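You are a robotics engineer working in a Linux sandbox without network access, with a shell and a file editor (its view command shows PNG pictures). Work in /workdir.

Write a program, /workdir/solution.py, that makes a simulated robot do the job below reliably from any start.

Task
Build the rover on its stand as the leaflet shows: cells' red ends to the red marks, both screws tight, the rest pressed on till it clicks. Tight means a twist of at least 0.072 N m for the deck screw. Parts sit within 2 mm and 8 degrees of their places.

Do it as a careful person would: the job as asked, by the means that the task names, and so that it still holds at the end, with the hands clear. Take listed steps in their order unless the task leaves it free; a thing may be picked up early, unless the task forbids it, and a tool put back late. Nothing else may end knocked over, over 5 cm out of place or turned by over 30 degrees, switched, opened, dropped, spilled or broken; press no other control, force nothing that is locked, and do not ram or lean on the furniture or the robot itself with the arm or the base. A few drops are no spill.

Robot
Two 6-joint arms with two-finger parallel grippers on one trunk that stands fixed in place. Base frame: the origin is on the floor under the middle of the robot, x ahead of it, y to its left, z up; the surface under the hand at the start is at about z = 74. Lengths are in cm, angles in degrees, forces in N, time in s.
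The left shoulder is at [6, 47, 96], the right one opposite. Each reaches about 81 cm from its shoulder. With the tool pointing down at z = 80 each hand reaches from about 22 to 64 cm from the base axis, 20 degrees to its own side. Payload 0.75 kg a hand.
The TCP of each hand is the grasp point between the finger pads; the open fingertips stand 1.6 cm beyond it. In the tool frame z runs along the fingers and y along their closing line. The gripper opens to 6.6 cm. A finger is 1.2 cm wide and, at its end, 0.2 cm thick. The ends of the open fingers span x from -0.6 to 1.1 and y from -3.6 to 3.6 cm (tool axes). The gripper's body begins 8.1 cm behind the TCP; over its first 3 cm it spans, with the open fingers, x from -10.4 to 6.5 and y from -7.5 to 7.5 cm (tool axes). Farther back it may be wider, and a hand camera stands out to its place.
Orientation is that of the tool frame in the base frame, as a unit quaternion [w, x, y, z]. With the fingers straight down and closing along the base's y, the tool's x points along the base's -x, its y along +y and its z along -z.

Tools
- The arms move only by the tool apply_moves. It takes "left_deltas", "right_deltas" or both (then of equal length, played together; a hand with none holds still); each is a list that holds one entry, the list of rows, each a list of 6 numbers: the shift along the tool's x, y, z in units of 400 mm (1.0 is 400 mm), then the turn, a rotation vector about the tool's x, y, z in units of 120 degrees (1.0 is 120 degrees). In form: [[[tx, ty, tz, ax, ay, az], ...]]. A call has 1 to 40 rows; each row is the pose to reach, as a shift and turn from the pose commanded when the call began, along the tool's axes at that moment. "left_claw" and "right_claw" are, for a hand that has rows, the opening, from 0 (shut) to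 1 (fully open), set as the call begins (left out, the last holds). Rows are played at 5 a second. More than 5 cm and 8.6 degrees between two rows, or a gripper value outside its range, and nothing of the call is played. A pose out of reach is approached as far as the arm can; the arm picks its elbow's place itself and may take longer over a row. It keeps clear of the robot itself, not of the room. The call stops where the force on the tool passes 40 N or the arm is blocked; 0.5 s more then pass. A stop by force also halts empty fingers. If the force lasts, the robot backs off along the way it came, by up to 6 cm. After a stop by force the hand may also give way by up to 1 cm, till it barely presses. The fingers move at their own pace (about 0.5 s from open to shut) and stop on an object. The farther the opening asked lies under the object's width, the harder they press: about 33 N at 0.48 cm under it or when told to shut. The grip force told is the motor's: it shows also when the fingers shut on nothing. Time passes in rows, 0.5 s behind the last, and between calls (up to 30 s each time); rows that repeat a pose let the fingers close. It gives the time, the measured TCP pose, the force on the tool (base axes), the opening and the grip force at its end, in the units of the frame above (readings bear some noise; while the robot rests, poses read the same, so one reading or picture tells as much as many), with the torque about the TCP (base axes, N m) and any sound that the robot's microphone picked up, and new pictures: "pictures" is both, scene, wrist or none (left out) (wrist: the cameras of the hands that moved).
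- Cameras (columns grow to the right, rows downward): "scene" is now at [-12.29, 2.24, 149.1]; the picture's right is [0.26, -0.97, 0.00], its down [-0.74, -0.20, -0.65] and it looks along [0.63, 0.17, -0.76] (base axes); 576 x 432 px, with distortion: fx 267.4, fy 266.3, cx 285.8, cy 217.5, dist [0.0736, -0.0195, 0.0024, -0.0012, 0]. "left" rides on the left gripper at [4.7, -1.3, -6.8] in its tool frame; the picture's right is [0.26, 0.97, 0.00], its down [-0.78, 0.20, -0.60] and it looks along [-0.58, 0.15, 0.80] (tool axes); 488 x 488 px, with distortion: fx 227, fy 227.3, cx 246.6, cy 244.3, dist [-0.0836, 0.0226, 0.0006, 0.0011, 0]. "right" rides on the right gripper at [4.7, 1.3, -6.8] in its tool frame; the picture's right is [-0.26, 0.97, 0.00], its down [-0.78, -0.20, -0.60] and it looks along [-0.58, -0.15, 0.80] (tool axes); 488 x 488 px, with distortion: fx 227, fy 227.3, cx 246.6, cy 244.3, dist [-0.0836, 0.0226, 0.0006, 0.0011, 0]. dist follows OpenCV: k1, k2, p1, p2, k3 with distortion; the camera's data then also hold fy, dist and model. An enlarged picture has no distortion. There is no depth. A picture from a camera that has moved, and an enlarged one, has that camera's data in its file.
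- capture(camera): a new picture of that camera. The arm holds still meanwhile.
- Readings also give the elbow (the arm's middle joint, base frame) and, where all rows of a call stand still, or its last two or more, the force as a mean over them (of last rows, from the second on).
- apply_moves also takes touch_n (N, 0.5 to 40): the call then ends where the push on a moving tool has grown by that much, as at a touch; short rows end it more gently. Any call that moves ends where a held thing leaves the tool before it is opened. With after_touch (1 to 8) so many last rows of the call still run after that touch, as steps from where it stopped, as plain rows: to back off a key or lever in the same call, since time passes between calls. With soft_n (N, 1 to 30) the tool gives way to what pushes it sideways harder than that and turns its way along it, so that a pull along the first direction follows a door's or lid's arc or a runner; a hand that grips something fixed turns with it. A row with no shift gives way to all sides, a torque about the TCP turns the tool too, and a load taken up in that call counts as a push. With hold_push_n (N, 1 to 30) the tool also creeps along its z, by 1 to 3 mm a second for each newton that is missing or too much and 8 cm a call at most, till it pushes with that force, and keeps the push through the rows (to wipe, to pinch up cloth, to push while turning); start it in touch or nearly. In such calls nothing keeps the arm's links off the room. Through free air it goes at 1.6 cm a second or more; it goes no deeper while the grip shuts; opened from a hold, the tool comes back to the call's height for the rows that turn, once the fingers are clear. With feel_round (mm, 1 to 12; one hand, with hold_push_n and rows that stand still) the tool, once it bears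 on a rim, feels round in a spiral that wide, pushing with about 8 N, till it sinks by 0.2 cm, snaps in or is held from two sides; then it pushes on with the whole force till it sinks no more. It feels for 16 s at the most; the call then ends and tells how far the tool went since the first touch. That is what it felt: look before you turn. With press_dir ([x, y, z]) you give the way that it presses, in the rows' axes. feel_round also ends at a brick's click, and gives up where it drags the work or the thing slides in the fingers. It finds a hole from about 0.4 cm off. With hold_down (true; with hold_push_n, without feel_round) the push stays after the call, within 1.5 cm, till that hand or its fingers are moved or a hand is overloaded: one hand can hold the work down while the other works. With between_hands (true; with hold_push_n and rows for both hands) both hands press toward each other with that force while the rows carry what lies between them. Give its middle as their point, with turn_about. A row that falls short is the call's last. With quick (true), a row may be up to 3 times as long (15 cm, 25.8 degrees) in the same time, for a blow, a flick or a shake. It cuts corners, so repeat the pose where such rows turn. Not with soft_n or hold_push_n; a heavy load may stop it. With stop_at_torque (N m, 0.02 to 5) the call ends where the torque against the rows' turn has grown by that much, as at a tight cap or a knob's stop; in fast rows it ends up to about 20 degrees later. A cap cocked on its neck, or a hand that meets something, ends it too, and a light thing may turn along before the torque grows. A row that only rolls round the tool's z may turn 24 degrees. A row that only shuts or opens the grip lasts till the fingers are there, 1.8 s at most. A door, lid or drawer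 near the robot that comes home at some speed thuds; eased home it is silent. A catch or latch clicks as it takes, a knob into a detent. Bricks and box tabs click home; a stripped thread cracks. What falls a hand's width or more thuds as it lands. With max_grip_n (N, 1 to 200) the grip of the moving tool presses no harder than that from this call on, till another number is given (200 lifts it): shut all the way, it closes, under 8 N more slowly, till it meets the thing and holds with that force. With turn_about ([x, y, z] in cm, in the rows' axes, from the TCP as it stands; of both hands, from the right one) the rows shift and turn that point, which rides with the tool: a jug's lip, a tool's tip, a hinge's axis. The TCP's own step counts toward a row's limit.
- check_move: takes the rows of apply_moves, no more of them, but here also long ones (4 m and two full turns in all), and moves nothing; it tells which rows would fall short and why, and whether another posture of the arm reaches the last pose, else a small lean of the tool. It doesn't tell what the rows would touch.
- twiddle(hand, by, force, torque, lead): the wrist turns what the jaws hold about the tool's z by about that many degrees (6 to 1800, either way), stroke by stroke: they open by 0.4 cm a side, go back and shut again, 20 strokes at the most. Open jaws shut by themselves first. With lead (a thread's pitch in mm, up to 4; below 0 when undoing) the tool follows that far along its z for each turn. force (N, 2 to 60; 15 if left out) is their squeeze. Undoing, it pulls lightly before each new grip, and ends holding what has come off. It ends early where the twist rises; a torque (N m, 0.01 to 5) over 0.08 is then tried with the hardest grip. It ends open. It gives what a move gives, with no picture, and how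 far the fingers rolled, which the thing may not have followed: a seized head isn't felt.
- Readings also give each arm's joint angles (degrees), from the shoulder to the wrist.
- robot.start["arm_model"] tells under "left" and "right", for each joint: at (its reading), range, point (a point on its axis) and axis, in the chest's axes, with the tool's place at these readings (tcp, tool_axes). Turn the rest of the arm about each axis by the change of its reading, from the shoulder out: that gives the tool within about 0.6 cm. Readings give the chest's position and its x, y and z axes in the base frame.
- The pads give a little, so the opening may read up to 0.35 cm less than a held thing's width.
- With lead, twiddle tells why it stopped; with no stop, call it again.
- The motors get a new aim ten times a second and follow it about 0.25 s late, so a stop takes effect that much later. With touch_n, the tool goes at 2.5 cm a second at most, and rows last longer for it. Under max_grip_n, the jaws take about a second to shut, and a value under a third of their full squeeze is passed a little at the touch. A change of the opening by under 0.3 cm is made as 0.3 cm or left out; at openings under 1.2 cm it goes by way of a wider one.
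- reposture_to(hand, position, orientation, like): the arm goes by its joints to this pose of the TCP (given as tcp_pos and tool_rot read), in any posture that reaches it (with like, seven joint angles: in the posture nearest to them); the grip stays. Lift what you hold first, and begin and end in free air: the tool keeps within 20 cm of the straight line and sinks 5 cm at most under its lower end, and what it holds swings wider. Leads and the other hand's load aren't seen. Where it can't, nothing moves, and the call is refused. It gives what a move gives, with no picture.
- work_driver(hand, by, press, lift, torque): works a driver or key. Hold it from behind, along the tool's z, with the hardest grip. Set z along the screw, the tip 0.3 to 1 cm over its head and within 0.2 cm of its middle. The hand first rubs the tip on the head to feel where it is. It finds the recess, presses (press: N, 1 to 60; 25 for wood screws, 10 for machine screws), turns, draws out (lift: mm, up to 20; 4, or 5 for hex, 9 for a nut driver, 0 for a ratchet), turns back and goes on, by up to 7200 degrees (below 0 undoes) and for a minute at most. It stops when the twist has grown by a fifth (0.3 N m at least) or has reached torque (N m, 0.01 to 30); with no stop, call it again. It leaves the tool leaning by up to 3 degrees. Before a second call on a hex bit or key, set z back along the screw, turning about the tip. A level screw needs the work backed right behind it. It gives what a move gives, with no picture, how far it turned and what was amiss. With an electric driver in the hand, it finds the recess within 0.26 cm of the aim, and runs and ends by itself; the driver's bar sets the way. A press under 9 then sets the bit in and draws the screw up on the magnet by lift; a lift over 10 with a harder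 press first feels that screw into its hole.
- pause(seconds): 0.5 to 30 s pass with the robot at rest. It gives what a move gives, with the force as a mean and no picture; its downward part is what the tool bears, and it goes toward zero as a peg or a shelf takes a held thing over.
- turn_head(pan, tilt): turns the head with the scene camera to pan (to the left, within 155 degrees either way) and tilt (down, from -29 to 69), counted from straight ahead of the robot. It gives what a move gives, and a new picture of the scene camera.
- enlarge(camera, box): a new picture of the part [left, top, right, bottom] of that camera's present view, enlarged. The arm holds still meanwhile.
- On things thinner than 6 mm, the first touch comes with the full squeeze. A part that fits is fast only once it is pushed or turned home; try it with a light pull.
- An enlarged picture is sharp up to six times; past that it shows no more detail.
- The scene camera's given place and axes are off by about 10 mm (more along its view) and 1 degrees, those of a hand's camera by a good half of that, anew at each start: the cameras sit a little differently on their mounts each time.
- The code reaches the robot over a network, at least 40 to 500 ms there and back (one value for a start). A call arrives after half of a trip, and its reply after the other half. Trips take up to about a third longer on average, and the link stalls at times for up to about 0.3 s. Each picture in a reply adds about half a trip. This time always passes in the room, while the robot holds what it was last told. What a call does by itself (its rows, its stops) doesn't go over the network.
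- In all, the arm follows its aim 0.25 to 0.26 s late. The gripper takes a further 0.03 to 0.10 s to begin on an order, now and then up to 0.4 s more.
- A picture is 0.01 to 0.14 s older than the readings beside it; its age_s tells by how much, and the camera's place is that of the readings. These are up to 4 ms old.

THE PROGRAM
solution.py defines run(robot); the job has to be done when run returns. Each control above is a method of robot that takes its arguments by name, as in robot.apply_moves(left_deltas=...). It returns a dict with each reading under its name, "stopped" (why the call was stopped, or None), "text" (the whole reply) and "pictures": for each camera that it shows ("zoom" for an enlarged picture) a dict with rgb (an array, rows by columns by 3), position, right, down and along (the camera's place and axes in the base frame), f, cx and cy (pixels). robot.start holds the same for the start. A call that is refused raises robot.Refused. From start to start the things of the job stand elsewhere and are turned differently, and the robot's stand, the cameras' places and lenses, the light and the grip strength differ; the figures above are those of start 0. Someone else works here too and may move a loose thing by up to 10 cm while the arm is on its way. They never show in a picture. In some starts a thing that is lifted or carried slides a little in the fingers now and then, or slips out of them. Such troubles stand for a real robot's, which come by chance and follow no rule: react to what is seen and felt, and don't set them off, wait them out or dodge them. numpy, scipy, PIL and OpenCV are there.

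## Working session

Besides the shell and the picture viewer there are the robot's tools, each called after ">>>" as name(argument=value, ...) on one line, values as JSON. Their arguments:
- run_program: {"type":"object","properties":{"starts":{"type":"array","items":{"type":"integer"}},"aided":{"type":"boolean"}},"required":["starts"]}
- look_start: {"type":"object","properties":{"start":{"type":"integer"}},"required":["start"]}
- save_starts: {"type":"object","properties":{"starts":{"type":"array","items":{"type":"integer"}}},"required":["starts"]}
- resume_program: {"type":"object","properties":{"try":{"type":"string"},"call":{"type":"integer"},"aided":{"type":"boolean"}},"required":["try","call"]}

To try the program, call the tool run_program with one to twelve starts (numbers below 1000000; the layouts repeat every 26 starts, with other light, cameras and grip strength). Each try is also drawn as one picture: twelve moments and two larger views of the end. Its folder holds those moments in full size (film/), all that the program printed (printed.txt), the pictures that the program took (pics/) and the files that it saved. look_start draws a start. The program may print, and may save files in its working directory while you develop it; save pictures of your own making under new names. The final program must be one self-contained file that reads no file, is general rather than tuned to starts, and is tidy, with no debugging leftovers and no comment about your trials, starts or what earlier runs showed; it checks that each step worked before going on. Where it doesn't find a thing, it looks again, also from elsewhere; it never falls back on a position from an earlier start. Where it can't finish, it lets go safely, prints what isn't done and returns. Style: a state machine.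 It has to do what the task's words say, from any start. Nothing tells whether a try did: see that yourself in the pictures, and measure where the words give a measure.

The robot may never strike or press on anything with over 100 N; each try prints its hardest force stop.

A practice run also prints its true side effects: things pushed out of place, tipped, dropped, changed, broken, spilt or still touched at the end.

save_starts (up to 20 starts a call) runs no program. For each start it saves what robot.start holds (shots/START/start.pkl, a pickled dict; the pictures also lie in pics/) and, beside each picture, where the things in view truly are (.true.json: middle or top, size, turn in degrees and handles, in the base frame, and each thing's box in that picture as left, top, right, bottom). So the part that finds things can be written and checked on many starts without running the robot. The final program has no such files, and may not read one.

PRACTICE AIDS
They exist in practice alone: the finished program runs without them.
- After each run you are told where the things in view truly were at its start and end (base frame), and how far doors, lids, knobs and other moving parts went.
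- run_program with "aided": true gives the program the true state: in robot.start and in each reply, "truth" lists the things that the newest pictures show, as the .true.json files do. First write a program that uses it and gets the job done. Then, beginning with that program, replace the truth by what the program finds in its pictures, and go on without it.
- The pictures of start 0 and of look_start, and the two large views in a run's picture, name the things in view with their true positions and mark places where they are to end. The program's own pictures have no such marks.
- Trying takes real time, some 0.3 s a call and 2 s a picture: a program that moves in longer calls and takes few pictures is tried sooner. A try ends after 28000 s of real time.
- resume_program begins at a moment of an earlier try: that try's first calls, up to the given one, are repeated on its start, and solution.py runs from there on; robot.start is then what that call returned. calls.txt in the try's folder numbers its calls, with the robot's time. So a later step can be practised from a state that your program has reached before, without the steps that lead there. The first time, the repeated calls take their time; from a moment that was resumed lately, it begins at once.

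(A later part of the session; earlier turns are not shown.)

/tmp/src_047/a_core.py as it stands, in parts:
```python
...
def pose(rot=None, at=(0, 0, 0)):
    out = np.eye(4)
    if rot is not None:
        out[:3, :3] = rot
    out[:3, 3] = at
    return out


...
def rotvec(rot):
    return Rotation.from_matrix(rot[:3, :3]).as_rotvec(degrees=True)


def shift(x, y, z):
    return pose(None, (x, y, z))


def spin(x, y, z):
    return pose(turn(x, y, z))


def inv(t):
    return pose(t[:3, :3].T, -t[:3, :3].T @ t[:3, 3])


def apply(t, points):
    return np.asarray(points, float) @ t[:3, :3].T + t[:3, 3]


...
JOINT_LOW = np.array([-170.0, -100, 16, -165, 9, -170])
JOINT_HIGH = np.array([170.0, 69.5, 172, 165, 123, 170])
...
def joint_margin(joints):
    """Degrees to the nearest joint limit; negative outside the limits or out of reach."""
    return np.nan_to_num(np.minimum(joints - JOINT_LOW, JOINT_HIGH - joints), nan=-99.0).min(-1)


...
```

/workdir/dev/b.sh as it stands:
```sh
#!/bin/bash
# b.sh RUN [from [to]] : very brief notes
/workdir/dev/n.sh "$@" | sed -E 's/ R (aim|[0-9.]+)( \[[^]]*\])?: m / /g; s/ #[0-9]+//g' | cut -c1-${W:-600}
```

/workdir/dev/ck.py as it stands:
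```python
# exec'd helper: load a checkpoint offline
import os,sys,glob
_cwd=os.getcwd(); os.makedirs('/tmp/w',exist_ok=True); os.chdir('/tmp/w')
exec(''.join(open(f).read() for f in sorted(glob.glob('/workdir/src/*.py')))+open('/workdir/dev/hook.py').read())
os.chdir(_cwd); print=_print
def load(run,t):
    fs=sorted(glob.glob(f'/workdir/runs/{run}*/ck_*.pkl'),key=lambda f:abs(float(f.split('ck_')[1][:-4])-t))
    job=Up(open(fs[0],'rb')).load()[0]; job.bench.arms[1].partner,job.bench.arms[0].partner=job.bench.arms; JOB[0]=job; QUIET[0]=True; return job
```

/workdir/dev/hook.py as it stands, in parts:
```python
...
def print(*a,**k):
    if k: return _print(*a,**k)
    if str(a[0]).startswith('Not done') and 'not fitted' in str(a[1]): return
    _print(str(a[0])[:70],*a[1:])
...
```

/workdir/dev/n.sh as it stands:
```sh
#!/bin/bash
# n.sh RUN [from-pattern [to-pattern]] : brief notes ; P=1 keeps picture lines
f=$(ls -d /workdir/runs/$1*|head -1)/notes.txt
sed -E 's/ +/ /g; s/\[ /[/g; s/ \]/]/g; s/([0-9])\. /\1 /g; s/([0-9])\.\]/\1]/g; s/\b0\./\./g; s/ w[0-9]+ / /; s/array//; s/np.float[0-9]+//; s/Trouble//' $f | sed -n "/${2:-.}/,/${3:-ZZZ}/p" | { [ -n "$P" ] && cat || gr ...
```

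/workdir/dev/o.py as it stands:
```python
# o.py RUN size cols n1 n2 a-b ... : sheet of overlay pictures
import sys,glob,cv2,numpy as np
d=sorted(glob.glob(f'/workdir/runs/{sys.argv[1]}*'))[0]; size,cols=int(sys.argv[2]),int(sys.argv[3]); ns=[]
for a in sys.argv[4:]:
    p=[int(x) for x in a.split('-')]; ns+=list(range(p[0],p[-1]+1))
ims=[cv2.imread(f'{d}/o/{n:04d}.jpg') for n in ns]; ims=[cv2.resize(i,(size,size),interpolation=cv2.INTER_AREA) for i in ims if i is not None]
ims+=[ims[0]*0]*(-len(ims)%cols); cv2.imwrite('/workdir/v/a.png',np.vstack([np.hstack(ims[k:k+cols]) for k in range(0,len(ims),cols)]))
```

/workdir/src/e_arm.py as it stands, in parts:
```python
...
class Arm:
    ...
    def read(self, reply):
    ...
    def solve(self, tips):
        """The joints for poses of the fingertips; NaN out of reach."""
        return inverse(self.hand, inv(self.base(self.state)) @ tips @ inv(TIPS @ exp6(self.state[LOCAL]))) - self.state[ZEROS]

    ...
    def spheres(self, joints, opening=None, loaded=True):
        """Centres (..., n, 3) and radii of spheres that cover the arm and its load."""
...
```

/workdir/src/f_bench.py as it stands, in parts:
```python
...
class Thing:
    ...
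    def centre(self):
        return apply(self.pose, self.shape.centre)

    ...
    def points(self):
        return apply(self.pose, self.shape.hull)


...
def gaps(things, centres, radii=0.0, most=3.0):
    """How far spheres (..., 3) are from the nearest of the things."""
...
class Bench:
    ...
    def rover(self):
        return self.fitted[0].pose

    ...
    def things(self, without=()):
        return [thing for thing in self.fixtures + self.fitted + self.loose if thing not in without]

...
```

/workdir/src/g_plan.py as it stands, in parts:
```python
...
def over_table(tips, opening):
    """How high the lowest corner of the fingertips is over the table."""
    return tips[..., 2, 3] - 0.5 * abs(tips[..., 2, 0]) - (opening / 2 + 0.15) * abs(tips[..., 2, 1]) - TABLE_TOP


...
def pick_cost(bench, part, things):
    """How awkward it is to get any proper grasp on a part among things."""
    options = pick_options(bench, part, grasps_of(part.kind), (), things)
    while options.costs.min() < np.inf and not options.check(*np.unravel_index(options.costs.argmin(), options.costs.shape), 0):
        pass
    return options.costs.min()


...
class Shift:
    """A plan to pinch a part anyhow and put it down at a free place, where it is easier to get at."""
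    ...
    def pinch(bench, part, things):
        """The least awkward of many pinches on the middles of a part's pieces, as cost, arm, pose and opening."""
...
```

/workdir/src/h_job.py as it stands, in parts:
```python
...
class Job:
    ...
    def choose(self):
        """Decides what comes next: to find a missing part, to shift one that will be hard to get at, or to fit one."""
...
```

```bash
cd /workdir; python3 dev/o.py 057_start20 360 4 109 113 115 118 119 289 291 293 294 295; sed -n 15,152p src/d_vision.py
```

```text
def ramp(x):
    return np.clip(x, 0, 1)


def tones(image):
    """Hue, saturation and value; the saturation of dark pixels is played down."""
    hsv = cv2.cvtColor(np.maximum(image, 0), cv2.COLOR_RGB2HSV)
    hsv[..., 1] *= hsv[..., 2] * 1.15 / (hsv[..., 2] + 0.15)
    return hsv


def likeness(hsv, colour):
    """How well tones match a colour (or an array of colours), from 0 to 1."""
    hue, leeway, s0, s1, v0, v1 = np.moveaxis(TINTS[colour], -1, 0)
    h, s, v = np.moveaxis(hsv, -1, 0)
    return (ramp(2 - abs((h - hue + 180) % 360 - 180) / leeway) * ramp(1 + (s - s0) / np.clip(s0 / 2, 0.02, 0.12))
            * ramp(1 + (s1 - s) / 0.1) * ramp(1 + np.minimum(v - v0, v1 - v) / 0.18))


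def table_tint(rgb):
    """The colour cast of a picture in which the table is the main bright thing."""
    px = rgb[::3, ::3].reshape(-1, 3).astype(float)
    px = px[px.max(1) < 252] if (px.max(1) < 252).any() else px
    px = px[px.sum(1) >= np.percentile(px.sum(1), 60)] + 1
    px /= px.mean(1, keepdims=True)
    tint = np.median(px, axis=0)
    for width in (0.08, 0.04, 0.03):
        tint = np.average(px, axis=0, weights=np.exp(-((px - tint) ** 2).sum(1) / width ** 2) + 1e-9)
    return tint


def balanced(rgb, tint):
    """A picture in which the well-lit table is white."""
    image = rgb.astype(np.float32) / np.float32(tint)
    px = image[::4, ::4].reshape(-1, 3)
    value = px.max(1)
    plain = value[(value - px.min(1) < 0.15 * value) & (value > 90)]
    return image / np.float32(np.percentile(plain, 80) if len(plain) > 0.02 * len(px) else 200)


class View:
    """A picture without distortion, and where its camera is taken to be."""

    def __init__(self, image, focal, centre, eye):
        self.image, self.focal, self.centre, self.eye = image, focal, np.array(centre, float), eye
        self.size = np.array(image.shape[1::-1])

    def flat(self, points):
        """The pixels of points in the camera's frame."""
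        return points[..., :2] / np.maximum(points[..., 2:], 0.05) * self.focal + self.centre

    def pixels(self, points):
        return self.flat(apply(inv(self.eye), points))

    def rays(self, pixels):
        return np.c_[(pixels - self.centre) / self.focal, np.ones(len(pixels))]

    def ground(self, pixels, height):
        """The points at a height that pixels show."""
        rays = self.rays(pixels) @ self.eye[:3, :3].T
        return self.eye[:3, 3] + rays * (height - self.eye[2, 3]) / np.minimum(rays[:, 2:], -1e-3)

    def scale(self, point):
        """Pixels to the centimetre at a point."""
        return self.focal / max(apply(inv(self.eye), point)[2], 2.0)

    def within(self, pixels, margin=0):
        return ((pixels >= margin) & (pixels <= self.size - 1 - margin)).all(-1)

    def patch(self, low, high, scale):
        """A part of the picture at a smaller scale, or None if next to nothing of it is there."""
        low, high = np.clip(low, 0, self.size).astype(int), np.clip(high, 0, self.size).astype(int)
        if (high - low).min() * scale < 12:
            return None
        image = self.image[low[1]:high[1], low[0]:high[0]]
        if scale < 1:
            image = cv2.resize(image, None, fx=scale, fy=scale, interpolation=cv2.INTER_AREA)
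        return View(image, self.focal * scale, (self.centre - low + 0.5) * scale - 0.5, self.eye)

    def painted(self, scale):
        """The picture with a colour of their own on patches that glitter, as a screw does but not its shadow."""
        def disc(size):
            return cv2.getStructuringElement(cv2.MORPH_ELLIPSE, (int(size) | 1,) * 2)

        def closed(image, size):
            return cv2.morphologyEx(image, cv2.MORPH_CLOSE, disc(max(size * scale, 3)))

        value = cv2.GaussianBlur(self.image.mean(2), (0, 0), 0.7)
        ridges = closed(value, 0.36) + closed(-value, 0.36)
        mask = ramp((ridges - 2 * np.median(ridges) - 0.02) / 0.06) * ramp(2.5 - self.hsv[..., 1] / 0.1)
        mask = -closed(-closed(mask, 0.3), 0.28)[..., None]
        return View(np.float32(self.image * (1 - mask) + mask * [0.7, 0.1, 0.7]), self.focal, self.centre, self.eye)

    def render(self, things, stride=1):
        """Inverse depth, index and colour of (shape, pose) pairs at every so many pixels."""
        grid = np.dstack(np.meshgrid(*[np.arange(0, n, stride) for n in self.size]))
        found = cast([(shape, inv(self.eye) @ t) for shape, t in things], self.rays(grid.reshape(-1, 2)))
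        return [layer.reshape(grid.shape[:2]) for layer in found[:3]]

    def cover(self, things):
        """Notes the things that may hide, or lie behind, what is looked for."""
        self.stride = max(1, round(np.sqrt(self.size.prod()) / 130))
        near, _, self.behind = self.render(things, self.stride)
        self.front = ndimage.maximum_filter(near, 3)

    def covering(self, pixels):
        at = np.minimum(np.clip(pixels / self.stride + 0.5, 0, None).astype(int), np.array(self.front.shape[::-1]) - 1)
        return self.front[at[:, 1], at[:, 0]], self.behind[at[:, 1], at[:, 0]]

    def smooth(self):
        return cv2.GaussianBlur(np.sqrt(np.maximum(self.image, 0) + 0.05), (0, 0), 0.8)

    def hsv(self):
        return tones(cv2.GaussianBlur(self.image, (0, 0), 0.7))

    def shows(self, pixels, colours):
        at = np.clip(np.round(pixels).astype(int), 0, self.size - 1)
        return likeness(self.hsv[at[:, 1], at[:, 0]], colours)

    def unexplained(self, things, margin, colours=range(len(COLOURS))):
        """A mask of the pixels that are not on the things' faces of some colours, nor within a margin of them."""
        known = np.uint8(np.isin(self.render(things, 2)[2], colours))
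        known = cv2.resize(known, None, fx=2, fy=2)[:self.size[1], :self.size[0]]
        return 1 - cv2.dilate(known, np.ones((2 * margin + 1,) * 2))

    def layers(self, margin):
        """Maps of the colours, and of edges by their direction, with a margin round them."""
        gx, gy = (cv2.Sobel(self.smooth, -1, dx, 1 - dx) / 8 for dx in (1, 0))
        xx, xy, yy = (gx * gx).sum(2), (gx * gy).sum(2), (gy * gy).sum(2)
        total = xx + yy + 0.0008
        along = cv2.GaussianBlur(np.dstack([(xx - yy) / total, 2 * xy / total]), (0, 0), 1.0)
        maps = [likeness(self.hsv, k) for k in range(len(COLOURS))]
        maps += [along @ np.float32([np.cos(a), np.sin(a)]) for a in np.arange(DIRECTIONS) * 2 * np.pi / DIRECTIONS]
        return np.pad(np.float32(maps), ((0, 0), (margin, margin), (margin, margin)))
```

View /workdir/v/a.png

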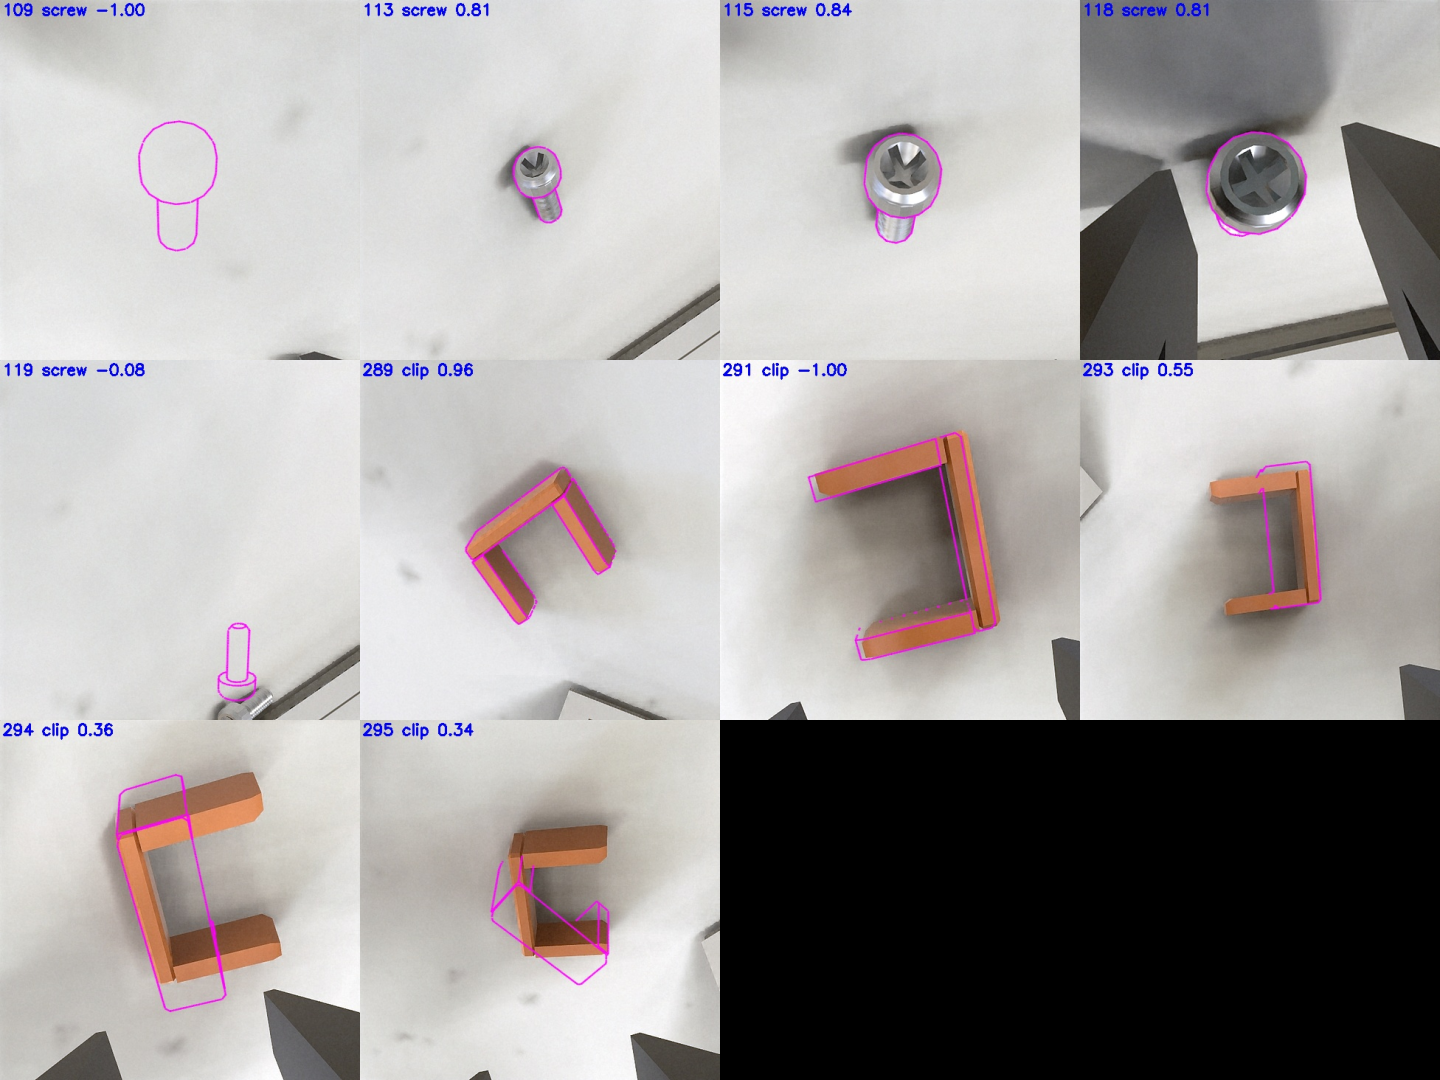

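```bash
cd /workdir; cat > dev/t52.py <<'E'
exec(open('/workdir/dev/ck.py').read())
np.set_printoptions(precision=1,suppress=True,linewidth=200)
job=load('057_start20',1267); b=job.bench
print([(p.kind,p.centre) for p in b.loose if p.kind in('clip','screw')])
job=load('057_start20',155); b=job.bench
print([(p.kind,p.centre) for p in b.loose if p.kind in('clip','screw','green dome')], b.rover[:3,3], [(p.kind,p.centre) for p in b.fixtures[3:]])
E
python3 dev/t52.py; W=420 dev/b.sh 057_start17 | tail -22
```

```text
[('clip', array([ 64.9, -34.4,  74.6])), ('screw', array([ 56.1, -28.6,  74.4])), ('screw', array([24.1, 23.6, 74.9])), ('clip', array([ 64.8, -34.4,  74.6]))]
[('clip', array([ 64.9, -34.4,  74.6])), ('clip', array([58.1, -1.3, 74.6])), ('green dome', array([60.3, -5.8, 74.6])), ('screw', array([ 56.1, -28.6,  74.4])), ('screw', array([ 60.4, -10.3,  74.4]))] [46.7 -7.5 76.8] [('stand', array([47. , -7.5, 75.4])), ('leaflet', array([ 76.7, -11.4,  87.4])), ('holder', array([ 52.6, -40.9,  77.2])), ('driver', array([ 52.1, -40.8,  85.4])), ('lump', array([ 26.8, -40.3,  74.6])), ('lump', array([ 39.7, -29.6,  74.6])), ('lump', array([ 40.5, -39.7,  74.6])), ('lump', array([42.8, 15.6, 74.6])), ('lump', array([ 48.2, -28.2,  74.6])), ('lump', array([50.9,  6.8, 74.6])), ('lump', array([48.9, 48.4, 76.5]))]
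pick t489 clip left cost 22.1 direct False clip tilt 20>20 w2.7 at [64 15 75];CK249;
pick t539 clip left cost 6.6 clip tilt 40>50 w3.4 at [33 48 75];insert t576 clip; hold 10 [4.12 -3.41 .33] 50; [0 -2 251] .3; [-10 -11 176] .6; [-2 -3 101] .3; [0 4 13] .3; [-1 4 12] .3; > 284 heard: snap; [-2 2 0] .2 snap;CK290;
pick t629 cell left cost .5 cell tilt 8>0 w1.85 at [57 48 75];insert t661 cell; [2 -2 70] .3; [8 11 18] .4; check ((.95), ([.02, .07, -.1 , -1.11, .75, .26]));CK315;
pick t676 cell left cost 4.3 cell tilt 22>15 w1.85 at [41 36 75];insert t716 cell; [-8 -5 50] .1; [6 4 -13] .1; check ((.96), ([.02, .06, -.1 , .8 , .59, -.03]));CK343;
pick t733 bumper left cost 1.6 bumper tilt 10>10 w2.28 at [51 39 75];insert t762 bumper; hold 19 [3.97 -.73 .32] 40; [-1 2 122] .1; [-1 -2 67] .5; [1 2 8] .3; check ((.71), ([-.05, .34, .14, 12.63, -.43, .2]));
poke t800 bumper; hold 19 [4.35 -.8 0] 50; P 8 [4 1 12] ; P 13 [3 1 10] ; > 403 heard: snap; P 16 [1 1 -2] snap;CK409;
pick t872 deck right cost 5.0 direct False deck tilt 10>10 w5.79 at [46 -10 76];CK427;
pick t912 deck left cost .0 deck tilt 0>0 w5.79 at [34 0 75];insert t940 deck; hold 10 [4.36 -3.33 .33] 50; [3 -7 109] .3; [0 0 53] .2; [-1 -2 1] .1; check ((.93), ([-.01, -.01, .02, .08, .22, -.01]));CK466;
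pick t998 screw right cost 9.8 screw tilt 21>60 w0.9 at [32 -19 74]; touch .06; off [-.09 -.17 .19];insert t1042 screw; hold 15 [0 -.2 4] 0; [1 2 114] .2; [-8 0 28] .3; [-8 4 24] .4; check ((.81), ([.03, .03, -.06, .16, -.18, .27]));CK509; !! ('there is no way to bring the screw to its place');CK510;
hunt t1091 screw;CK514; !! ('there is no way to bring the screw to its place');CK515;
hunt t1102 screw;CK549;
pick t1153 screw right cost 1.2 direct False wheel tilt 47>47 wNone at [55 -1 77];CK564; !! ('there is no way to bring the screw to its place');CK565;
hunt t1228 screw;CK652;
pick t1400 screw left cost 11.4 screw tilt 20>70 w0.9 at [35 19 77]; !! ("the grip on the screw is .0 cm wide, which doesn't fit");CK665;
hunt t1426 screw;CK671;
pick t1433 screw left cost 8.6 screw tilt 20>60 w0.9 at [35 19 77]; !! ("the grip on the screw is .0 cm wide, which doesn't fit");CK683;
pick t1457 screw left cost 16.7 screw tilt 23>70 w0.9 at [36 19 77]; !! ("the grip on the screw is .0 cm wide, which doesn't fit");CK695;
hunt t1478 screw;CK703;
pick t1488 screw left cost 11.6 screw tilt 20>60 w0.9 at [35 19 77]; !! ("the grip on the screw is .0 cm wide, which doesn't fit");CK715;
pick t1513 screw left cost 19.3 direct False screw tilt 2>15 w0.9 at [36 19 77]; !! ('the screw is not where it was');CK720;
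pick t1526 screw left cost 17.2 screw tilt 21>60 w0.9 at [35 19 77]; !! ("the grip on the screw is .0 cm wide, which doesn't fit");CK735;
pick t1552 screw left cost 20.3 direct False screw tilt 4>15 w0.9 at [36 19 77]; !! ('the screw is not where it was');CK740;finish t1562 screw;
```

```bash
cd /workdir; cat > dev/t52.py <<'E'
exec(open('/workdir/dev/ck.py').read())
np.set_printoptions(precision=1,suppress=True,linewidth=200)
for t in (150,1085):
    job=load('057_start17',t); b=job.bench
    print([(p.kind,p.centre,p.shifts,p.vetted) for p in b.loose], b.rover[:3,3], [(p.kind,p.centre,rotvec(p.pose)[2].round()) for p in b.fixtures[3:]])
for p in b.loose:
    if p.kind=='screw':
        print(p.centre,p.pose[:3,2])
        for w in [None]+b.things():
            if w is None or (w is not p and gaps([w],p.centre[None],most=20)[0]<16): print(w and (w.kind,w.centre), Shift.pinch(b,p,b.things([w]))[0], pick_cost(b,p,b.things([w])))
E
python3 dev/t52.py; W=300 dev/b.sh 057_start17 | head -8; python3 - <<'E'
import cv2
im=cv2.imread('/workdir/runs/057_start17/film.png'); cv2.imwrite('/workdir/v/b.png',cv2.resize(im[600:,:640],None,fx=1.6,fy=1.6,interpolation=cv2.INTER_CUBIC))
E
```

```text
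[('deck', array([46.3, -9.7, 76.1]), 0, False), ('wheel', array([54.6, -1.5, 77.1]), 0, False), ('wheel', array([60.7, 22.8, 77.4]), 0, False), ('motor', array([49.4, 22.8, 75.1]), 0, False), ('motor', array([45.7,  0.3, 75.1]), 0, False), ('cell', array([57. , 47.9, 74.9]), 0, False), ('cell', array([40.7, 35.8, 74.9]), 0, False), ('controller', array([49.5, 48.6, 74.7]), 0, False), ('sonar', array([63.4, 35.8, 74.7]), 0, False), ('shield', array([71.8, 40.3, 74.9]), 0, False), ('clip', array([35.8, 48.3, 74.6]), 0, False), ('clip', array([64.5, 15.4, 74.6]), 0, False), ('red dome', array([61.3,  8.1, 74.6]), 0, False), ('green dome', array([33. , -8.2, 74.6]), 0, False), ('bumper', array([51.4, 38.7, 74.8]), 0, False), ('antenna', array([35.5, 19.1, 74.8]), 0, False), ('screw', array([ 63.4, -16.4,  74.4]), 0, False), ('screw', array([ 32.1, -19.3,  74.4]), 0, False)] [47.5 12.5 76.8] [('stand', array([47.8, 12.5, 75.4]), np.float64(-90.0)), ('leaflet', array([77.9,  1.1, 87.4]), np.float64(-95.0)), ('holder', array([ 54.3, -21.3,  77.1]), np.float64(-81.0)), ('driver', array([ 53.8, -21.4,  85.2]), np.float64(-81.0)), ('lump', array([37.9, 36.3, 74.6]), np.float64(0.0)), ('lump', array([ 41.5, -19.6,  74.6]), np.float64(0.0)), ('lump', array([55. , -1.9, 74.6]), np.float64(0.0)), ('lump', array([61.1, 23. , 74.6]), np.float64(0.0)), ('lump', array([49.5, 68.7, 76.5]), np.float64(0.0))]
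[('wheel', array([54.6, -1.5, 77.1]), 0, True), ('wheel', array([60.7, 22.8, 77.4]), 0, True), ('controller', array([49.5, 48.6, 74.7]), 0, True), ('sonar', array([63.4, 35.8, 74.7]), 0, True), ('shield', array([71.8, 40.3, 74.9]), 0, True), ('green dome', array([33. , -8.2, 74.6]), 0, True), ('antenna', array([35.5, 19.1, 74.8]), 0, True), ('screw', array([ 63.4, -16.4,  74.4]), 0, True), ('red dome', array([30.6,  8.9, 74.6]), 1, True)] [47.5 12.5 76.8] [('stand', array([47.8, 12.5, 75.4]), np.float64(-90.0)), ('leaflet', array([77.9,  1.1, 87.4]), np.float64(-95.0)), ('holder', array([ 54.3, -21.3,  77.1]), np.float64(-81.0)), ('driver', array([ 53.8, -21.4,  85.2]), np.float64(-81.0)), ('lump', array([37.9, 36.3, 74.6]), np.float64(0.0)), ('lump', array([ 41.5, -19.6,  74.6]), np.float64(0.0)), ('lump', array([55. , -1.9, 74.6]), np.float64(0.0)), ('lump', array([61.1, 23. , 74.6]), np.float64(0.0)), ('lump', array([49.5, 68.7, 76.5]), np.float64(0.0))]
[ 63.4 -16.4  74.4] [-0.8 -0.5  0.2]
None inf inf
('leaflet', array([77.9,  1.1, 87.4])) inf inf
('holder', array([ 54.3, -21.3,  77.1])) inf inf
('driver', array([ 53.8, -21.4,  85.2])) 5.183442150923627 10.985795802437043
('lump', array([55. , -1.9, 74.6])) inf inf
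('wheel', array([54.6, -1.5, 77.1])) inf inf
survey t0 motor;calibrate t10 motor;CK92;
pick t143 motor left cost 7.0 direct False red dome tilt 25>25 wNone at [61 8 75]; touch .06; off [-.09 .11 .07];CK110;
pick t194 motor left cost .1 motor tilt 10>10 w1.87 at [46 0 75];insert t220 motor; hold 11 [4.35 -3.7 0] 60; [0 0 108] .3; [-5 5 36] .4; [1 13 2] .4; check ((.53), ([.01, .06, -.03, -.27, -.01, .01]));CK142;
pick t270 motor left cost .6 motor tilt 10>10 w1.87 at [49 23 75];insert t300 motor; hold 11 [3.97 -3.63 .32] 40; [2 -3 110] .0; [-2 2 41] .2; [-1 -3 2] .1; check ((.72), ([.02, -.02, -.06, .82, .69, -.18]));CK177;
pick t343 clip left cost 12.1 direct False clip tilt 30>60 w3.4 at [36 48 75];CK193;
pick t401 clip left cost .0 clip tilt 0>0 w3.4 at [33 14 75];insert t433 clip; hold 10 [4.35 -3.7 0] 60; [-2 4 261] .2; [-15 -11 159] .3; [-8 -2 117] .3; [-1 -4 9] .2; [-3 -5 8] .2; > 225 heard: snap; [0 -1 -3] .2 snap;CK231;
pick t489 clip left cost 22.1 direct False clip tilt 20>20 w2.7 at [64 15 75];CK249;
pick t539 clip left cost 6.6 clip tilt 40>50 w3.4 at [33 48 75];insert t576 clip; hold 10 [4.12 -3.41 .33] 50; [0 -2 251] .3; [-10 -11 176] .6; [-2 -3 101] .3; [0 4 13] .3; [-1 4 12] .3; > 284 heard: snap; [-2 2 0] .2 snap;CK290;
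```

View /workdir/v/b.png

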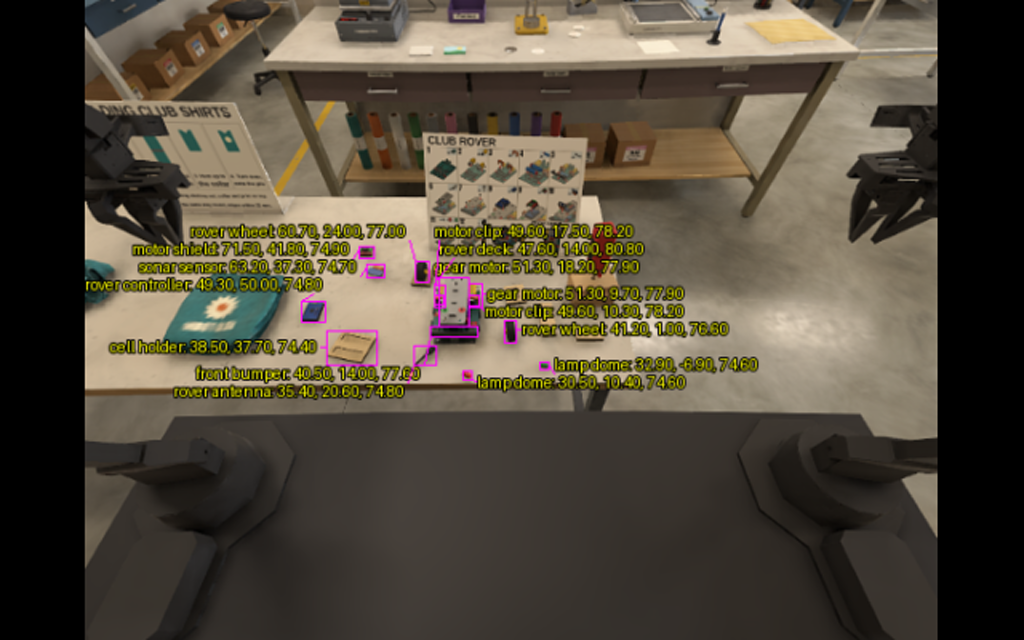

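```bash
cd /workdir; cat > dev/t52.py <<'E'
exec(open('/workdir/dev/ck.py').read())
np.set_printoptions(precision=1,suppress=True,linewidth=220)
job=load('057_start17',1085); b=job.bench; arm=b.arms[1]
p=[p for p in b.loose if p.kind=='screw'][0]
print(b.driver.points.min(0),b.driver.points.max(0),b.holder.points.min(0),b.holder.points.max(0), [ (t.points.min(0),t.points.max(0)) for t in b.fixtures if t.kind=='leaflet'])
print('way',*[f'{w:9d}' for w in range(-60,121,15)])
for tilt in range(10,81,10):
    out=[]
    for way in range(-60,121,15):
        T=np.array([shift(63.4,-16.4,74.5)@spin(0,0,way)@spin(0,180-tilt,0)@spin(0,0,r+f) for r in range(-90,90,10) for f in (0,180)])
        q=arm.solve(T); m=joint_margin(q)
        ok=m>0
        if not ok.any(): out.append('    -    '); continue
        c,r=arm.spheres(q[ok],2.0,False)
        g=np.minimum(gaps(b.things([p]),c,r,9),np.where(r>0,c[...,2]-r-74,9)).min(1)
        k=g.argmax(); out.append(f'{g[k]:4.1f}/{m[ok][k]:2.0f}{"*" if abs(T[ok][k][2,1])>0.25 else " "} ')
    print(tilt,*out)
print(LIMITS if 'LIMITS' in globals() else '')
E
python3 dev/t52.py; grep -n "def joint_margin" -B12 -A8 src/a_core.py | head -60
```

```text
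[ 51.2 -23.7  74.3] [ 56.6 -19.   96.2] [ 50.  -27.1  73.5] [ 58.6 -15.5  80.7] [(array([ 69.3, -20.5,  74.3]), array([ 87.4,  22.5, 100.5]))]
way       -60       -45       -30       -15         0        15        30        45        60        75        90       105       120
10     -         -         -         -         -         -         -         -         -         -         -         -         -    
20     -         -         -         -      0.0/ 0*  -2.0/ 4*  -3.0/ 5*  -4.0/ 5*  -4.0/ 2*      -         -         -         -    
30     -         -         -      0.0/ 2*   0.0/ 9   -3.0/12*  -4.0/13*  -5.0/12*  -2.0/ 8*   0.0/ 2*      -         -         -    
40     -         -         -     -1.0/ 5*  -1.0/11*  -3.0/11*  -4.0/ 4*  -3.0/12*  -1.0/12    0.0/ 5*      -         -         -    
50     -         -         -     -1.0/ 7*  -2.0/12*  -3.0/ 7*      -     -2.0/ 6*  -2.0/12*  -1.0/ 0*      -         -         -    
60     -         -         -     -1.5/ 4*  -3.0/10*  -3.0/14*      -     -3.0/14*  -2.0/10*  -1.4/ 4*      -         -         -    
70     -         -         -     -2.0/ 0*  -3.0/ 7*  -3.0/11*      -     -3.0/11*  -3.0/ 3*  -2.0/ 0*      -         -         -    
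80     -         -         -         -     -3.8/ 3   -3.8/ 6       -     -3.8/ 6*  -3.8/ 2       -         -         -         -    

138-    radius, upper = np.hypot(w[..., 0], w[..., 1]), norm(UPPER_ARM)
139-    cos = (radius ** 2 + w[..., 2] ** 2 - upper ** 2 - FOREARM ** 2) / (2 * upper * FOREARM)
140-    bend = np.arccos(np.where(abs(cos) <= 1, cos, np.nan))
141-    lean = np.arctan2(radius, w[..., 2]) - np.arctan2(FOREARM * np.sin(bend), upper + FOREARM * np.cos(bend))
142-    waist, kink = np.arctan2(w[..., 1], w[..., 0]), np.arctan2(UPPER_ARM[0], UPPER_ARM[2])
143-    fore = axis_turns(2, np.degrees(waist)) @ axis_turns(1, np.degrees(lean + bend))
144-    m = np.swapaxes(fore, -1, -2) @ rot
145-    q = [waist, lean - kink, bend + kink, np.arctan2(m[..., 1, 2], m[..., 0, 2]),
146-         np.arccos(np.clip(m[..., 2, 2], -1, 1)), np.arctan2(m[..., 2, 1], -m[..., 2, 0])]
147-    return np.degrees(np.stack(q, -1)) * MIRROR[hand]
148-
149-
150:def joint_margin(joints):
151-    """Degrees to the nearest joint limit; negative outside the limits or out of reach."""
152-    return np.nan_to_num(np.minimum(joints - JOINT_LOW, JOINT_HIGH - joints), nan=-99.0).min(-1)
153-
154-
155-def joint_torques(hand, joints, point, force):
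156-    """The torques (N m) with which the joints give a force (N) at a point of the tool's frame."""
157-    elbow, wrist, fore, tool = links(hand, joints)
158-    waist = np.radians(joints[..., 0] * MIRROR[hand][0])
```

```bash
cd /workdir; cat > dev/t52.py <<'E'
exec(open('/workdir/dev/ck.py').read())
np.set_printoptions(precision=2,suppress=True,linewidth=220)
for t in (703,155,203):
    job=load('057_start20',t); b=job.bench
    st=job.choose(); pl=job.plan; T=pl.part.pose@pl.pick; arm=pl.arm
    print(pl.part.kind,pl.cost,pl.opening,T[:3,3],'z',T[:3,2],'y',T[:3,1],'q',arm.solve(T),joint_margin(arm.solve(T)),'goal',pl.goal[:3,3])
    print(' pieces in tips',apply(inv(pl.pick),pl.part.shape.bounds.mean(1)), over_table(T,pl.opening))
    for o in (pl.opening,4,3,2,1,0):
        c,r=arm.spheres(arm.solve(T),o,False); print(o,[(x.kind,round(float(gaps([x],c,r).min()),2)) for x in b.things([pl.part]) if gaps([x],c,r).min()<1.5])
job=load('057_start17',1085); b=job.bench; arm=b.arms[1]
for way,tilt,dy in ((0,22,0),(0,30,0),(0,25,2.3),(-8,28,2.3),(-8,28,0)):
  for f in (0,180):
    T=shift(63.4,-16.4+dy,74.5)@spin(0,0,way)@spin(0,180-tilt,0)@spin(0,0,f); q=arm.solve(T)
    c,r=arm.spheres(q,6.6 if dy else 2,False); g=gaps([b.driver,b.holder],c,r,9); print(way,tilt,dy,f,joint_margin(q),g.min(),g.argmin(),len(r),r[g.argmin()],c[g.argmin()])
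print(JOINT_LOW,JOINT_HIGH)
E
python3 dev/t52.py
```

```text
screw 13.466258446578397 1.6427711606493953 [63.18 -6.35 74.52] z [ 0.48  0.42 -0.77] y [-0.51  0.85  0.14] q [34.52 66.86 44.4   9.77 28.65  0.18] 2.6378753900477676 goal [ 26.07 -11.21  74.44]
 pieces in tips [[ 0.3   0.   -0.18]
 [-0.27 -0.2   0.43]] 0.07035770812461806
1.6427711606493953 [('chassis', 0.38)]
4 [('chassis', 0.38)]
3 [('chassis', 0.38)]
2 [('chassis', 0.38)]
1 [('chassis', 0.38)]
0 [('chassis', 0.38)]
clip 7.35059253739478 4.939866268783575 [58.03 -0.11 74.51] z [ 0.34 -0.38 -0.86] y [-0.79 -0.62 -0.04] q [ 39.23  65.82  43.7    7.57  39.47 165.91] 3.6821662500542516 goal [32.04 33.2  74.6 ]
 pieces in tips [[ 0.34  1.54  0.03]
 [ 0.03 -0.44 -0.07]
 [ 2.06  1.43  1.06]] 0.15132996983729186
4.939866268783575 [('stand', 1.01), ('chassis', 0.45), ('wheel', 0.92)]
4 [('stand', 1.29), ('chassis', 0.83), ('wheel', 0.92)]
3 [('chassis', 1.19), ('wheel', 0.92)]
2 [('chassis', 1.42), ('wheel', 0.92)]
1 [('wheel', 0.92)]
0 [('wheel', 0.92)]Traceback (most recent call last):
  File "<string>", line 2991, in g
  File "<string>", line 2352, in choose
  File "<string>", line 2322, in inspect
  File "<string>", line 2270, in face
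  File "<string>", line 1576, in go_and_face
  File "<string>", line 1549, in go
  File "<string>", line 1207, in follow
  File "<string>", line 3007, in play
  File "<string>", line 1181, in play
AttributeError: 'NoneType' object has no attribute 'apply_moves'
Traceback (most recent call last):
  File "/workdir/dev/t52.py", line 5, in <module>
    st=job.choose(); pl=job.plan; T=pl.part.pose@pl.pick; arm=pl.arm
  File "<string>", line 2991, in g
  File "<string>", line 2352, in choose
  File "<string>", line 2322, in inspect
  File "<string>", line 2270, in face
  File "<string>", line 1576, in go_and_face
  File "<string>", line 1549, in go
  File "<string>", line 1207, in follow
  File "<string>", line 3007, in play
  File "<string>", line 1181, in play
AttributeError: 'NoneType' object has no attribute 'apply_moves'
```

```bash
cd /workdir; sed -i 's/for t in (703,155,203):/for t in ():/' dev/t52.py; python3 dev/t52.py; grep -n "def driver_solids" -A12 src/c_shapes.py; ls dev/*.md 2>/dev/null; ls shots | head -30 | tr '\n' ' '
```

```text
0 22 0 0 2.5220254038632817 -1 133 141 4.0 [ 50.93 -16.86  95.84]
0 22 0 180 4.081715961839194 -1 133 141 4.0 [ 50.4  -16.85  95.78]
0 30 0 0 8.368739624332726 -1 22 141 1.3 [ 54.39 -17.7   80.5 ]
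0 30 0 180 9.117179516088164 -1 16 141 2.6 [ 49.56 -16.4   81.87]
0 25 2.3 0 0.033917187580897235 0 1 141 1.35 [ 58.27 -20.9   83.36]
0 25 2.3 180 1.7339651330015755 0 8 141 1.35 [ 56.6  -16.37  82.58]
-8 28 2.3 0 -0.9286003167097192 0 1 141 1.35 [ 56.93 -20.06  83.08]
-8 28 2.3 180 0.4802807876407513 0 8 141 1.35 [ 55.94 -15.34  82.22]
-8 28 0 0 4.595621885850036 -1 22 141 1.3 [ 54.51 -16.46  80.81]
-8 28 0 180 5.496614169444456 0 6 141 1.35 [ 56.12 -15.38  82.14]
[-170. -100.   16. -165.    9. -170.] [170.   69.5 172.  165.  123.  170. ]
0 1 10 11 12 2 3 4 5 6 7 8 9 
```

```bash
cd /workdir; cat > dev/t52.py <<'E'
exec(open('/workdir/dev/ck.py').read())
np.set_printoptions(precision=2,suppress=True,linewidth=220)
job=load('057_start17',1085); b=job.bench; arm=b.arms[1]
p=[p for p in b.loose if p.kind=='screw'][0]
for dy,op in ((0,2.0),(2.3,6.6)):
  print('way',*[f'{w:13d}' for w in list(range(-20,11,10))+[60,70,80]])
  for tilt in range(20,51,6):
    out=[]
    for way in list(range(-20,11,10))+[60,70,80]:
        T=np.array([shift(63.4,-16.4,74.5)@spin(0,0,way)@spin(0,180-tilt,0)@spin(0,0,r+f)@shift(0,s*dy,0) for r in (range(-30,31,10) if not dy else (0,)) for f in (0,180) for s in (-1,1)])
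        q=arm.solve(T); m=joint_margin(q)
        ok=m>0
        if not ok.any(): out.append('      -      '); continue
        c,r=arm.spheres(q[ok],op,False)
        G=np.minimum(gaps(b.things([p]),c,r,9.0),np.where(r>0,c[...,2]-r-74,9)); g=G.min(1)
        k=g.argmax(); out.append(f'{g[k]:4.1f}/{m[ok][k]:2.0f}{"*" if abs(T[ok][k][2,1])>0.25 else " "}#{G[k].argmin():3d} ')
    print(tilt,*out)
E
python3 dev/t52.py; grep -n '"holder"\|"driver"\|"handle"' src/c_shapes.py | cut -c1-420; grep -n "def holder_solids" -A9 src/c_shapes.py
```

```text
way           -20           -10             0            10            60            70            80
20       -             -       -1.0/ 2 #133  -2.2/ 4 #133  -4.3/ 2 #133        -             -      
26       -       -0.1/ 4 # 16  -1.0/ 6 # 17  -2.4/ 8 # 17  -2.9/ 7 #133  -2.1/ 3 #133        -      
32 -0.7/ 0 #  1  -0.9/ 6 # 76  -1.1/10 # 76  -2.4/12 # 17  -2.6/10*#132  -0.9/ 6 #132  -0.1/ 1*#  2 
38 -0.8/ 3 # 12  -1.2/ 8 # 76  -1.2/12 #  6  -2.4/12*# 17  -1.3/11 #132  -0.6/ 8 #  4  -0.5/ 3*#  0 
44 -1.1/ 4*# 76  -1.6/ 9 # 15  -1.9/12*#  6  -2.3/12 # 17  -1.8/12 #  4  -1.0/ 9*#  4  -0.7/ 3 #  4 
50 -1.5/ 3*# 22  -1.9/ 9*#  8  -2.5/12 #131  -2.9/11*#  6  -2.3/12*#  4  -1.9/ 8 # 11  -1.0/ 3*# 23 
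way           -20           -10             0            10            60            70            80
20 -1.6/ 1 #129  -2.0/ 5 # 17  -2.6/ 7 #133  -0.3/ 1 #133  -3.9/ 5 #133  -4.0/ 4 #133  -3.9/ 2 #133 
26 -2.0/ 5 #129  -1.9/ 8 # 17   0.1/ 3 # 12  -0.4/ 7 # 16  -1.7/ 2 #133  -3.3/ 8 #132  -2.7/ 5 # 73 
32 -2.4/ 7 #129  -0.9/ 1 # 76  -0.7/ 6 # 76  -1.4/10 # 16  -0.7/ 6 #132  -0.2/ 1 # 35  -2.8/ 7 # 73 
38 -3.0/ 8 #129  -1.4/ 3 #131  -1.2/ 8 #131  -1.1/12 #  8  -0.9/ 8 # 77  -0.3/ 3 # 77  -3.0/ 8 # 75 
44 -3.4/ 8 #129  -2.0/ 4 #131  -1.8/ 9 #131  -2.1/13 #  8  -1.2/ 9 # 77  -0.8/ 4 # 11  -3.5/ 8 # 75 
50 -3.8/ 8 #129  -2.5/ 5 #131  -2.3/10 #131  -2.3/13 # 22  -1.9/ 9 # 11  -1.6/ 4 # 13  -3.9/ 8 # 75 
164:          "wheel": wheel_solids(), "bit": bit_solids(), "handle": handle_solids(), "driver": bit_solids() + handle_solids(),
166:          "holder": box((-5.28, 5.28), (-3.5, 3.5), (0, 7.07), "wood") + spot(0.5, 7.07, "black"),
169:SOLIDS["driver in holder"] = SOLIDS["holder"] + moved(IN_HOLDER, SOLIDS["driver"])
194:RESTS["holder"], RESTS["driver"], PROPPED["driver"] = [np.eye(4)], [IN_HOLDER], [IN_HOLDER]
```

```bash
cd /workdir; sed -n 1,45p dev/hook.py | cut -c1-330; sed -n 57,105p dev/hook.py | cut -c1-260; ls -la runs/057_start20/o | head -8; ls runs/057_start20/pics | head -8
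```

```text
# ---- development only
import pickle,time,os,traceback,re
np.set_printoptions(suppress=True,precision=2,linewidth=200)
os.makedirs('o',exist_ok=True); NOTE=open('notes.txt','w'); T0=time.time(); NPIC=[0]; NOW=[0.]; CALLS=[0]
def note(*a): print(*a,file=NOTE,flush=True)
def show(v,g=.8): return np.ascontiguousarray((np.clip(v.image/1.15,0,1)**g*255).astype(np.uint8)[...,::-1])
def keep(v): return dict(image=v.image.astype(np.float16),focal=v.focal,centre=v.centre,eye=v.eye.copy())
def name_of(shape): return next((k for k,s in SHAPES.items() if s is shape),'fingers' if len(shape.planes)==2 else 'built')
_locate=locate; QUIET=[True]
def locate(view,shape,guesses,reach,spread,others=(),tries=3,sampled=False):
    t0=time.time(); f=_locate(view,shape,guesses,reach,spread,others,tries,sampled)
    if view.size.max()<1000 and not QUIET[0]:
        NPIC[0]+=1; n=NPIC[0]; im=show(view); t=f.pose if f else guesses[0]
        view.cover(others); s=Sketch(view,shape,t,500)
        for u in s.at: cv2.circle(im,tuple(np.round(u*8).astype(int)),5,(255,0,255),-1,cv2.LINE_AA,3)
        txt=f'{n} {name_of(shape)} {f.score if f else -1:.2f}'; cv2.putText(im,txt,(3,20),0,.7,(255,0,0),2); cv2.imwrite(f'o/{n:04d}.jpg',im)
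        note('   #'+txt,f'sh{f.share if f else 0:.2f}',step_to(guesses[0],t,shape.centre),f'n{len(guesses)} r{reach:.1f} {time.time()-t0:.1f}s')
        pickle.dump(dict(jpg=cv2.imencode('.jpg',(np.clip(view.image/1.5,0,1)*255).astype(np.uint8),[1,97])[1],focal=view.focal,centre=view.centre,eye=view.eye,shape=name_of(shape),
            guesses=np.array(guesses),reach=reach,spread=spread,pose=t,others=[(name_of(s),p) for s,p in others],opening=[a.opening for a in JOB[0].bench.arms],done=len(JOB[0].bench.fitted),rover=JOB[0].bench.rover),open(f'o/{n:04d}.pkl','wb'))
    return f
_read=Arm.read; LAST={}
def read(self,reply): NOW[0]=reply['time_s']; LAST.clear(); LAST.update(reply); _read(self,reply)
Arm.read=read
JOB=[None]
def traced(name):
    f=getattr(Job,name)
    @functools.wraps(f)
    def g(self,*a):
        if name=='choose': checkpoint(self)
        JOB[0]=self; QUIET[0]=name=='survey'; p=self.plan
        note(f'{name} t{NOW[0]:.0f} w{time.time()-T0:.0f}',self.todo[0].kind if self.todo else '',*([p.arm.hand,f'cost {p.cost:.1f} direct {p.direct} {p.part.kind} tilt {angle_between((p.part.pose@p.pick)[:3,2],-EZ):.0f}>{angle_between((p.goal@p.grasp)[:3,2],-EZ):.0f} w{p.width} at',p.part.centre.round()] if name=='pick' else []
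        try: return f(self,*a)
        except Exception as e:
            note('  !!',repr(e))
            if not isinstance(e,Trouble): traceback.print_exc()
            raise
    setattr(Job,name,g)
for _n in 'survey calibrate choose hunt pick carry set_down insert watch mend check poke take_driver drive return_driver recover reseat finish abandon'.split():
    if hasattr(Job,_n): traced(_n)
def report(job,force,goal=None):
    b,p=job.bench,job.plan; a=job.arm; R=b.rover; goal=p.goal if goal is None else goal; sh=SHAPES['bit' if a.load is b.driver else p.part.kind]; F=np.array(LAST[a.hand+'_wrist_force']); text=a.heard
    loc=lambda t,g:np.r_[R[:3,:3].T@step_to(g,t,sh.centre)[:3],R[:3,:3].T@step_to(g,t,sh.centre)[3:]]; I=lambda v:v.round().astype(int)
    if not a.load: note(f' P {force}',I(100*R[:3,:3].T@(a.tips()-job.poking)[:3,3]),'F',I(F),'g',a.opening,LAST[a.hand+'_gripper_force'],text); return
    t=a.tips()@a.held(); m=loc(t,goal); note(f' R {force}: m',I(m[:3]*100),f'{norm(m[3:]):.1f}','F',I(F),'g',a.opening,LAST[a.hand+'_gripper_force'],text,f'#{NPIC[0]}')
SEEN=[0,'feel',26]
        f=getattr(s.r,n)
        def g(**k):
            CALLS[0]+=1; r=f(**k)
            if 'time_s' in r: NOW[0]=r['time_s']
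            t=brief(r.get('text',''))
            if t and n!='enlarge': note('   >',CALLS[0],n,t[:400])
            return r
        return g
ROBOT=[None]
class Pk(pickle.Pickler):
    def persistent_id(s,o):
        if isinstance(o,Proxy): return ('robot',0)
        if isinstance(o,type) and globals().get(o.__name__) is o and o.__module__==__name__: return ('class',o.__name__)
        if isinstance(o,Shape): return next((('shape',k) for k,v in SHAPES.items() if v is o),None)
        if isinstance(o,Seat): return ('seat',SEATS.index(o))
        if isinstance(o,Plan): return ('none',0)
class Up(pickle.Unpickler):
    def persistent_load(s,p): return {'robot':lambda k:ROBOT[0],'class':lambda k:globals()[k],'shape':lambda k:SHAPES[k],'seat':lambda k:SEATS[k],'none':lambda k:None}[p[0]](p[1])
def checkpoint(job):
    with open(f'ck_{NOW[0]:.1f}.pkl','wb') as f: Pk(f).dump((job,CALLS[0],NOW[0],[a.reading for a in job.bench.arms]))
    note('CK call',CALLS[0])
def start_number():
    m=re.search(r'start(\d+)',os.getcwd()); return int(m.group(1)) if m else -1
def get_job(robot):
    "a fresh job, or the one saved at the moment that is resumed"
    ROBOT[0]=Proxy(robot)
    if robot.start['time_s']<1: return Job(ROBOT[0]),False
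    fs=sorted(glob.glob(f'/workdir/runs/*_start{start_number()}*/ck_*.pkl'),key=lambda f:abs(float(f.split('ck_')[1][:-4])-robot.start['time_s']))
    job,CALLS[0],NOW[0],_=Up(open(fs[0],'rb')).load(); note('resumed',fs[0],robot.start['time_s'],[a.reading[:3,3]-robot.start.get(a.hand+'_tcp_pos',0) for a in job.bench.arms])
    for k,v in Job(Fresh(job)).__dict__.items(): job.__dict__.setdefault(k,v)
    for t in job.bench.things(): t.__dict__.setdefault("vetted",False); t.__dict__.setdefault("driven",False); t.__dict__.setdefault('shifts',0)
    job.bench.arms[1].partner,job.bench.arms[0].partner=job.bench.arms; job.bench.fixtures[:3]=job.bench.body()
    for a in job.bench.arms: a.heard=''; a.force=np.zeros(3)
    if job.bench.driver.pose[2,3]>76 and job.bench.driver in job.bench.fixtures: job.bench.driver.pose=job.bench.holder.pose@IN_HOLDER
    job.bench.calibrated=True; job.bench.__dict__.setdefault("askew",None)
    if job.bench.fixtures[0].margin<3: job.bench.fixtures[:3]=job.bench.body()
    JOB[0]=job; return job,True
class Fresh:
    def __init__(s,job): s.start=pickle.load(open('/workdir/shots/0/start.pkl','rb'))
def run(robot):
    job,resumed=get_job(robot); job.run(job.choose if resumed else None)
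_print=print
def print(*a,**k):
    if k: return _print(*a,**k)
    if str(a[0]).startswith('Not done') and 'not fitted' in str(a[1]): return
    _print(str(a[0])[:70],*a[1:])
def snap(job,name,pts,margin=1.5,arm=None):
    a=arm or job.arm; v=a.camera.look(a.eye(),np.array(pts),margin); cv2.imwrite(name+'.jpg',show(v)); pickle.dump(keep(v),open(name+'.pkl','wb')); return v
total 92192
drwxr-xr-x 2 agent agent  20480 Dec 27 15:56 .
drwxr-xr-x 5 agent agent   4096 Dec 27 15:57 ..
-rw-r--r-- 1 agent agent  94316 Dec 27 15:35 0001.jpg
-rw-r--r-- 1 agent agent 103774 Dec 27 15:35 0001.pkl
-rw-r--r-- 1 agent agent  85427 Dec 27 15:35 0002.jpg
-rw-r--r-- 1 agent agent  92575 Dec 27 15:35 0002.pkl
-rw-r--r-- 1 agent agent  78195 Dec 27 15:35 0003.jpg
000_left.json
000_left.png
000_right.json
000_right.png
000_scene.json
000_scene.png
006_scene.json
006_scene.png
```

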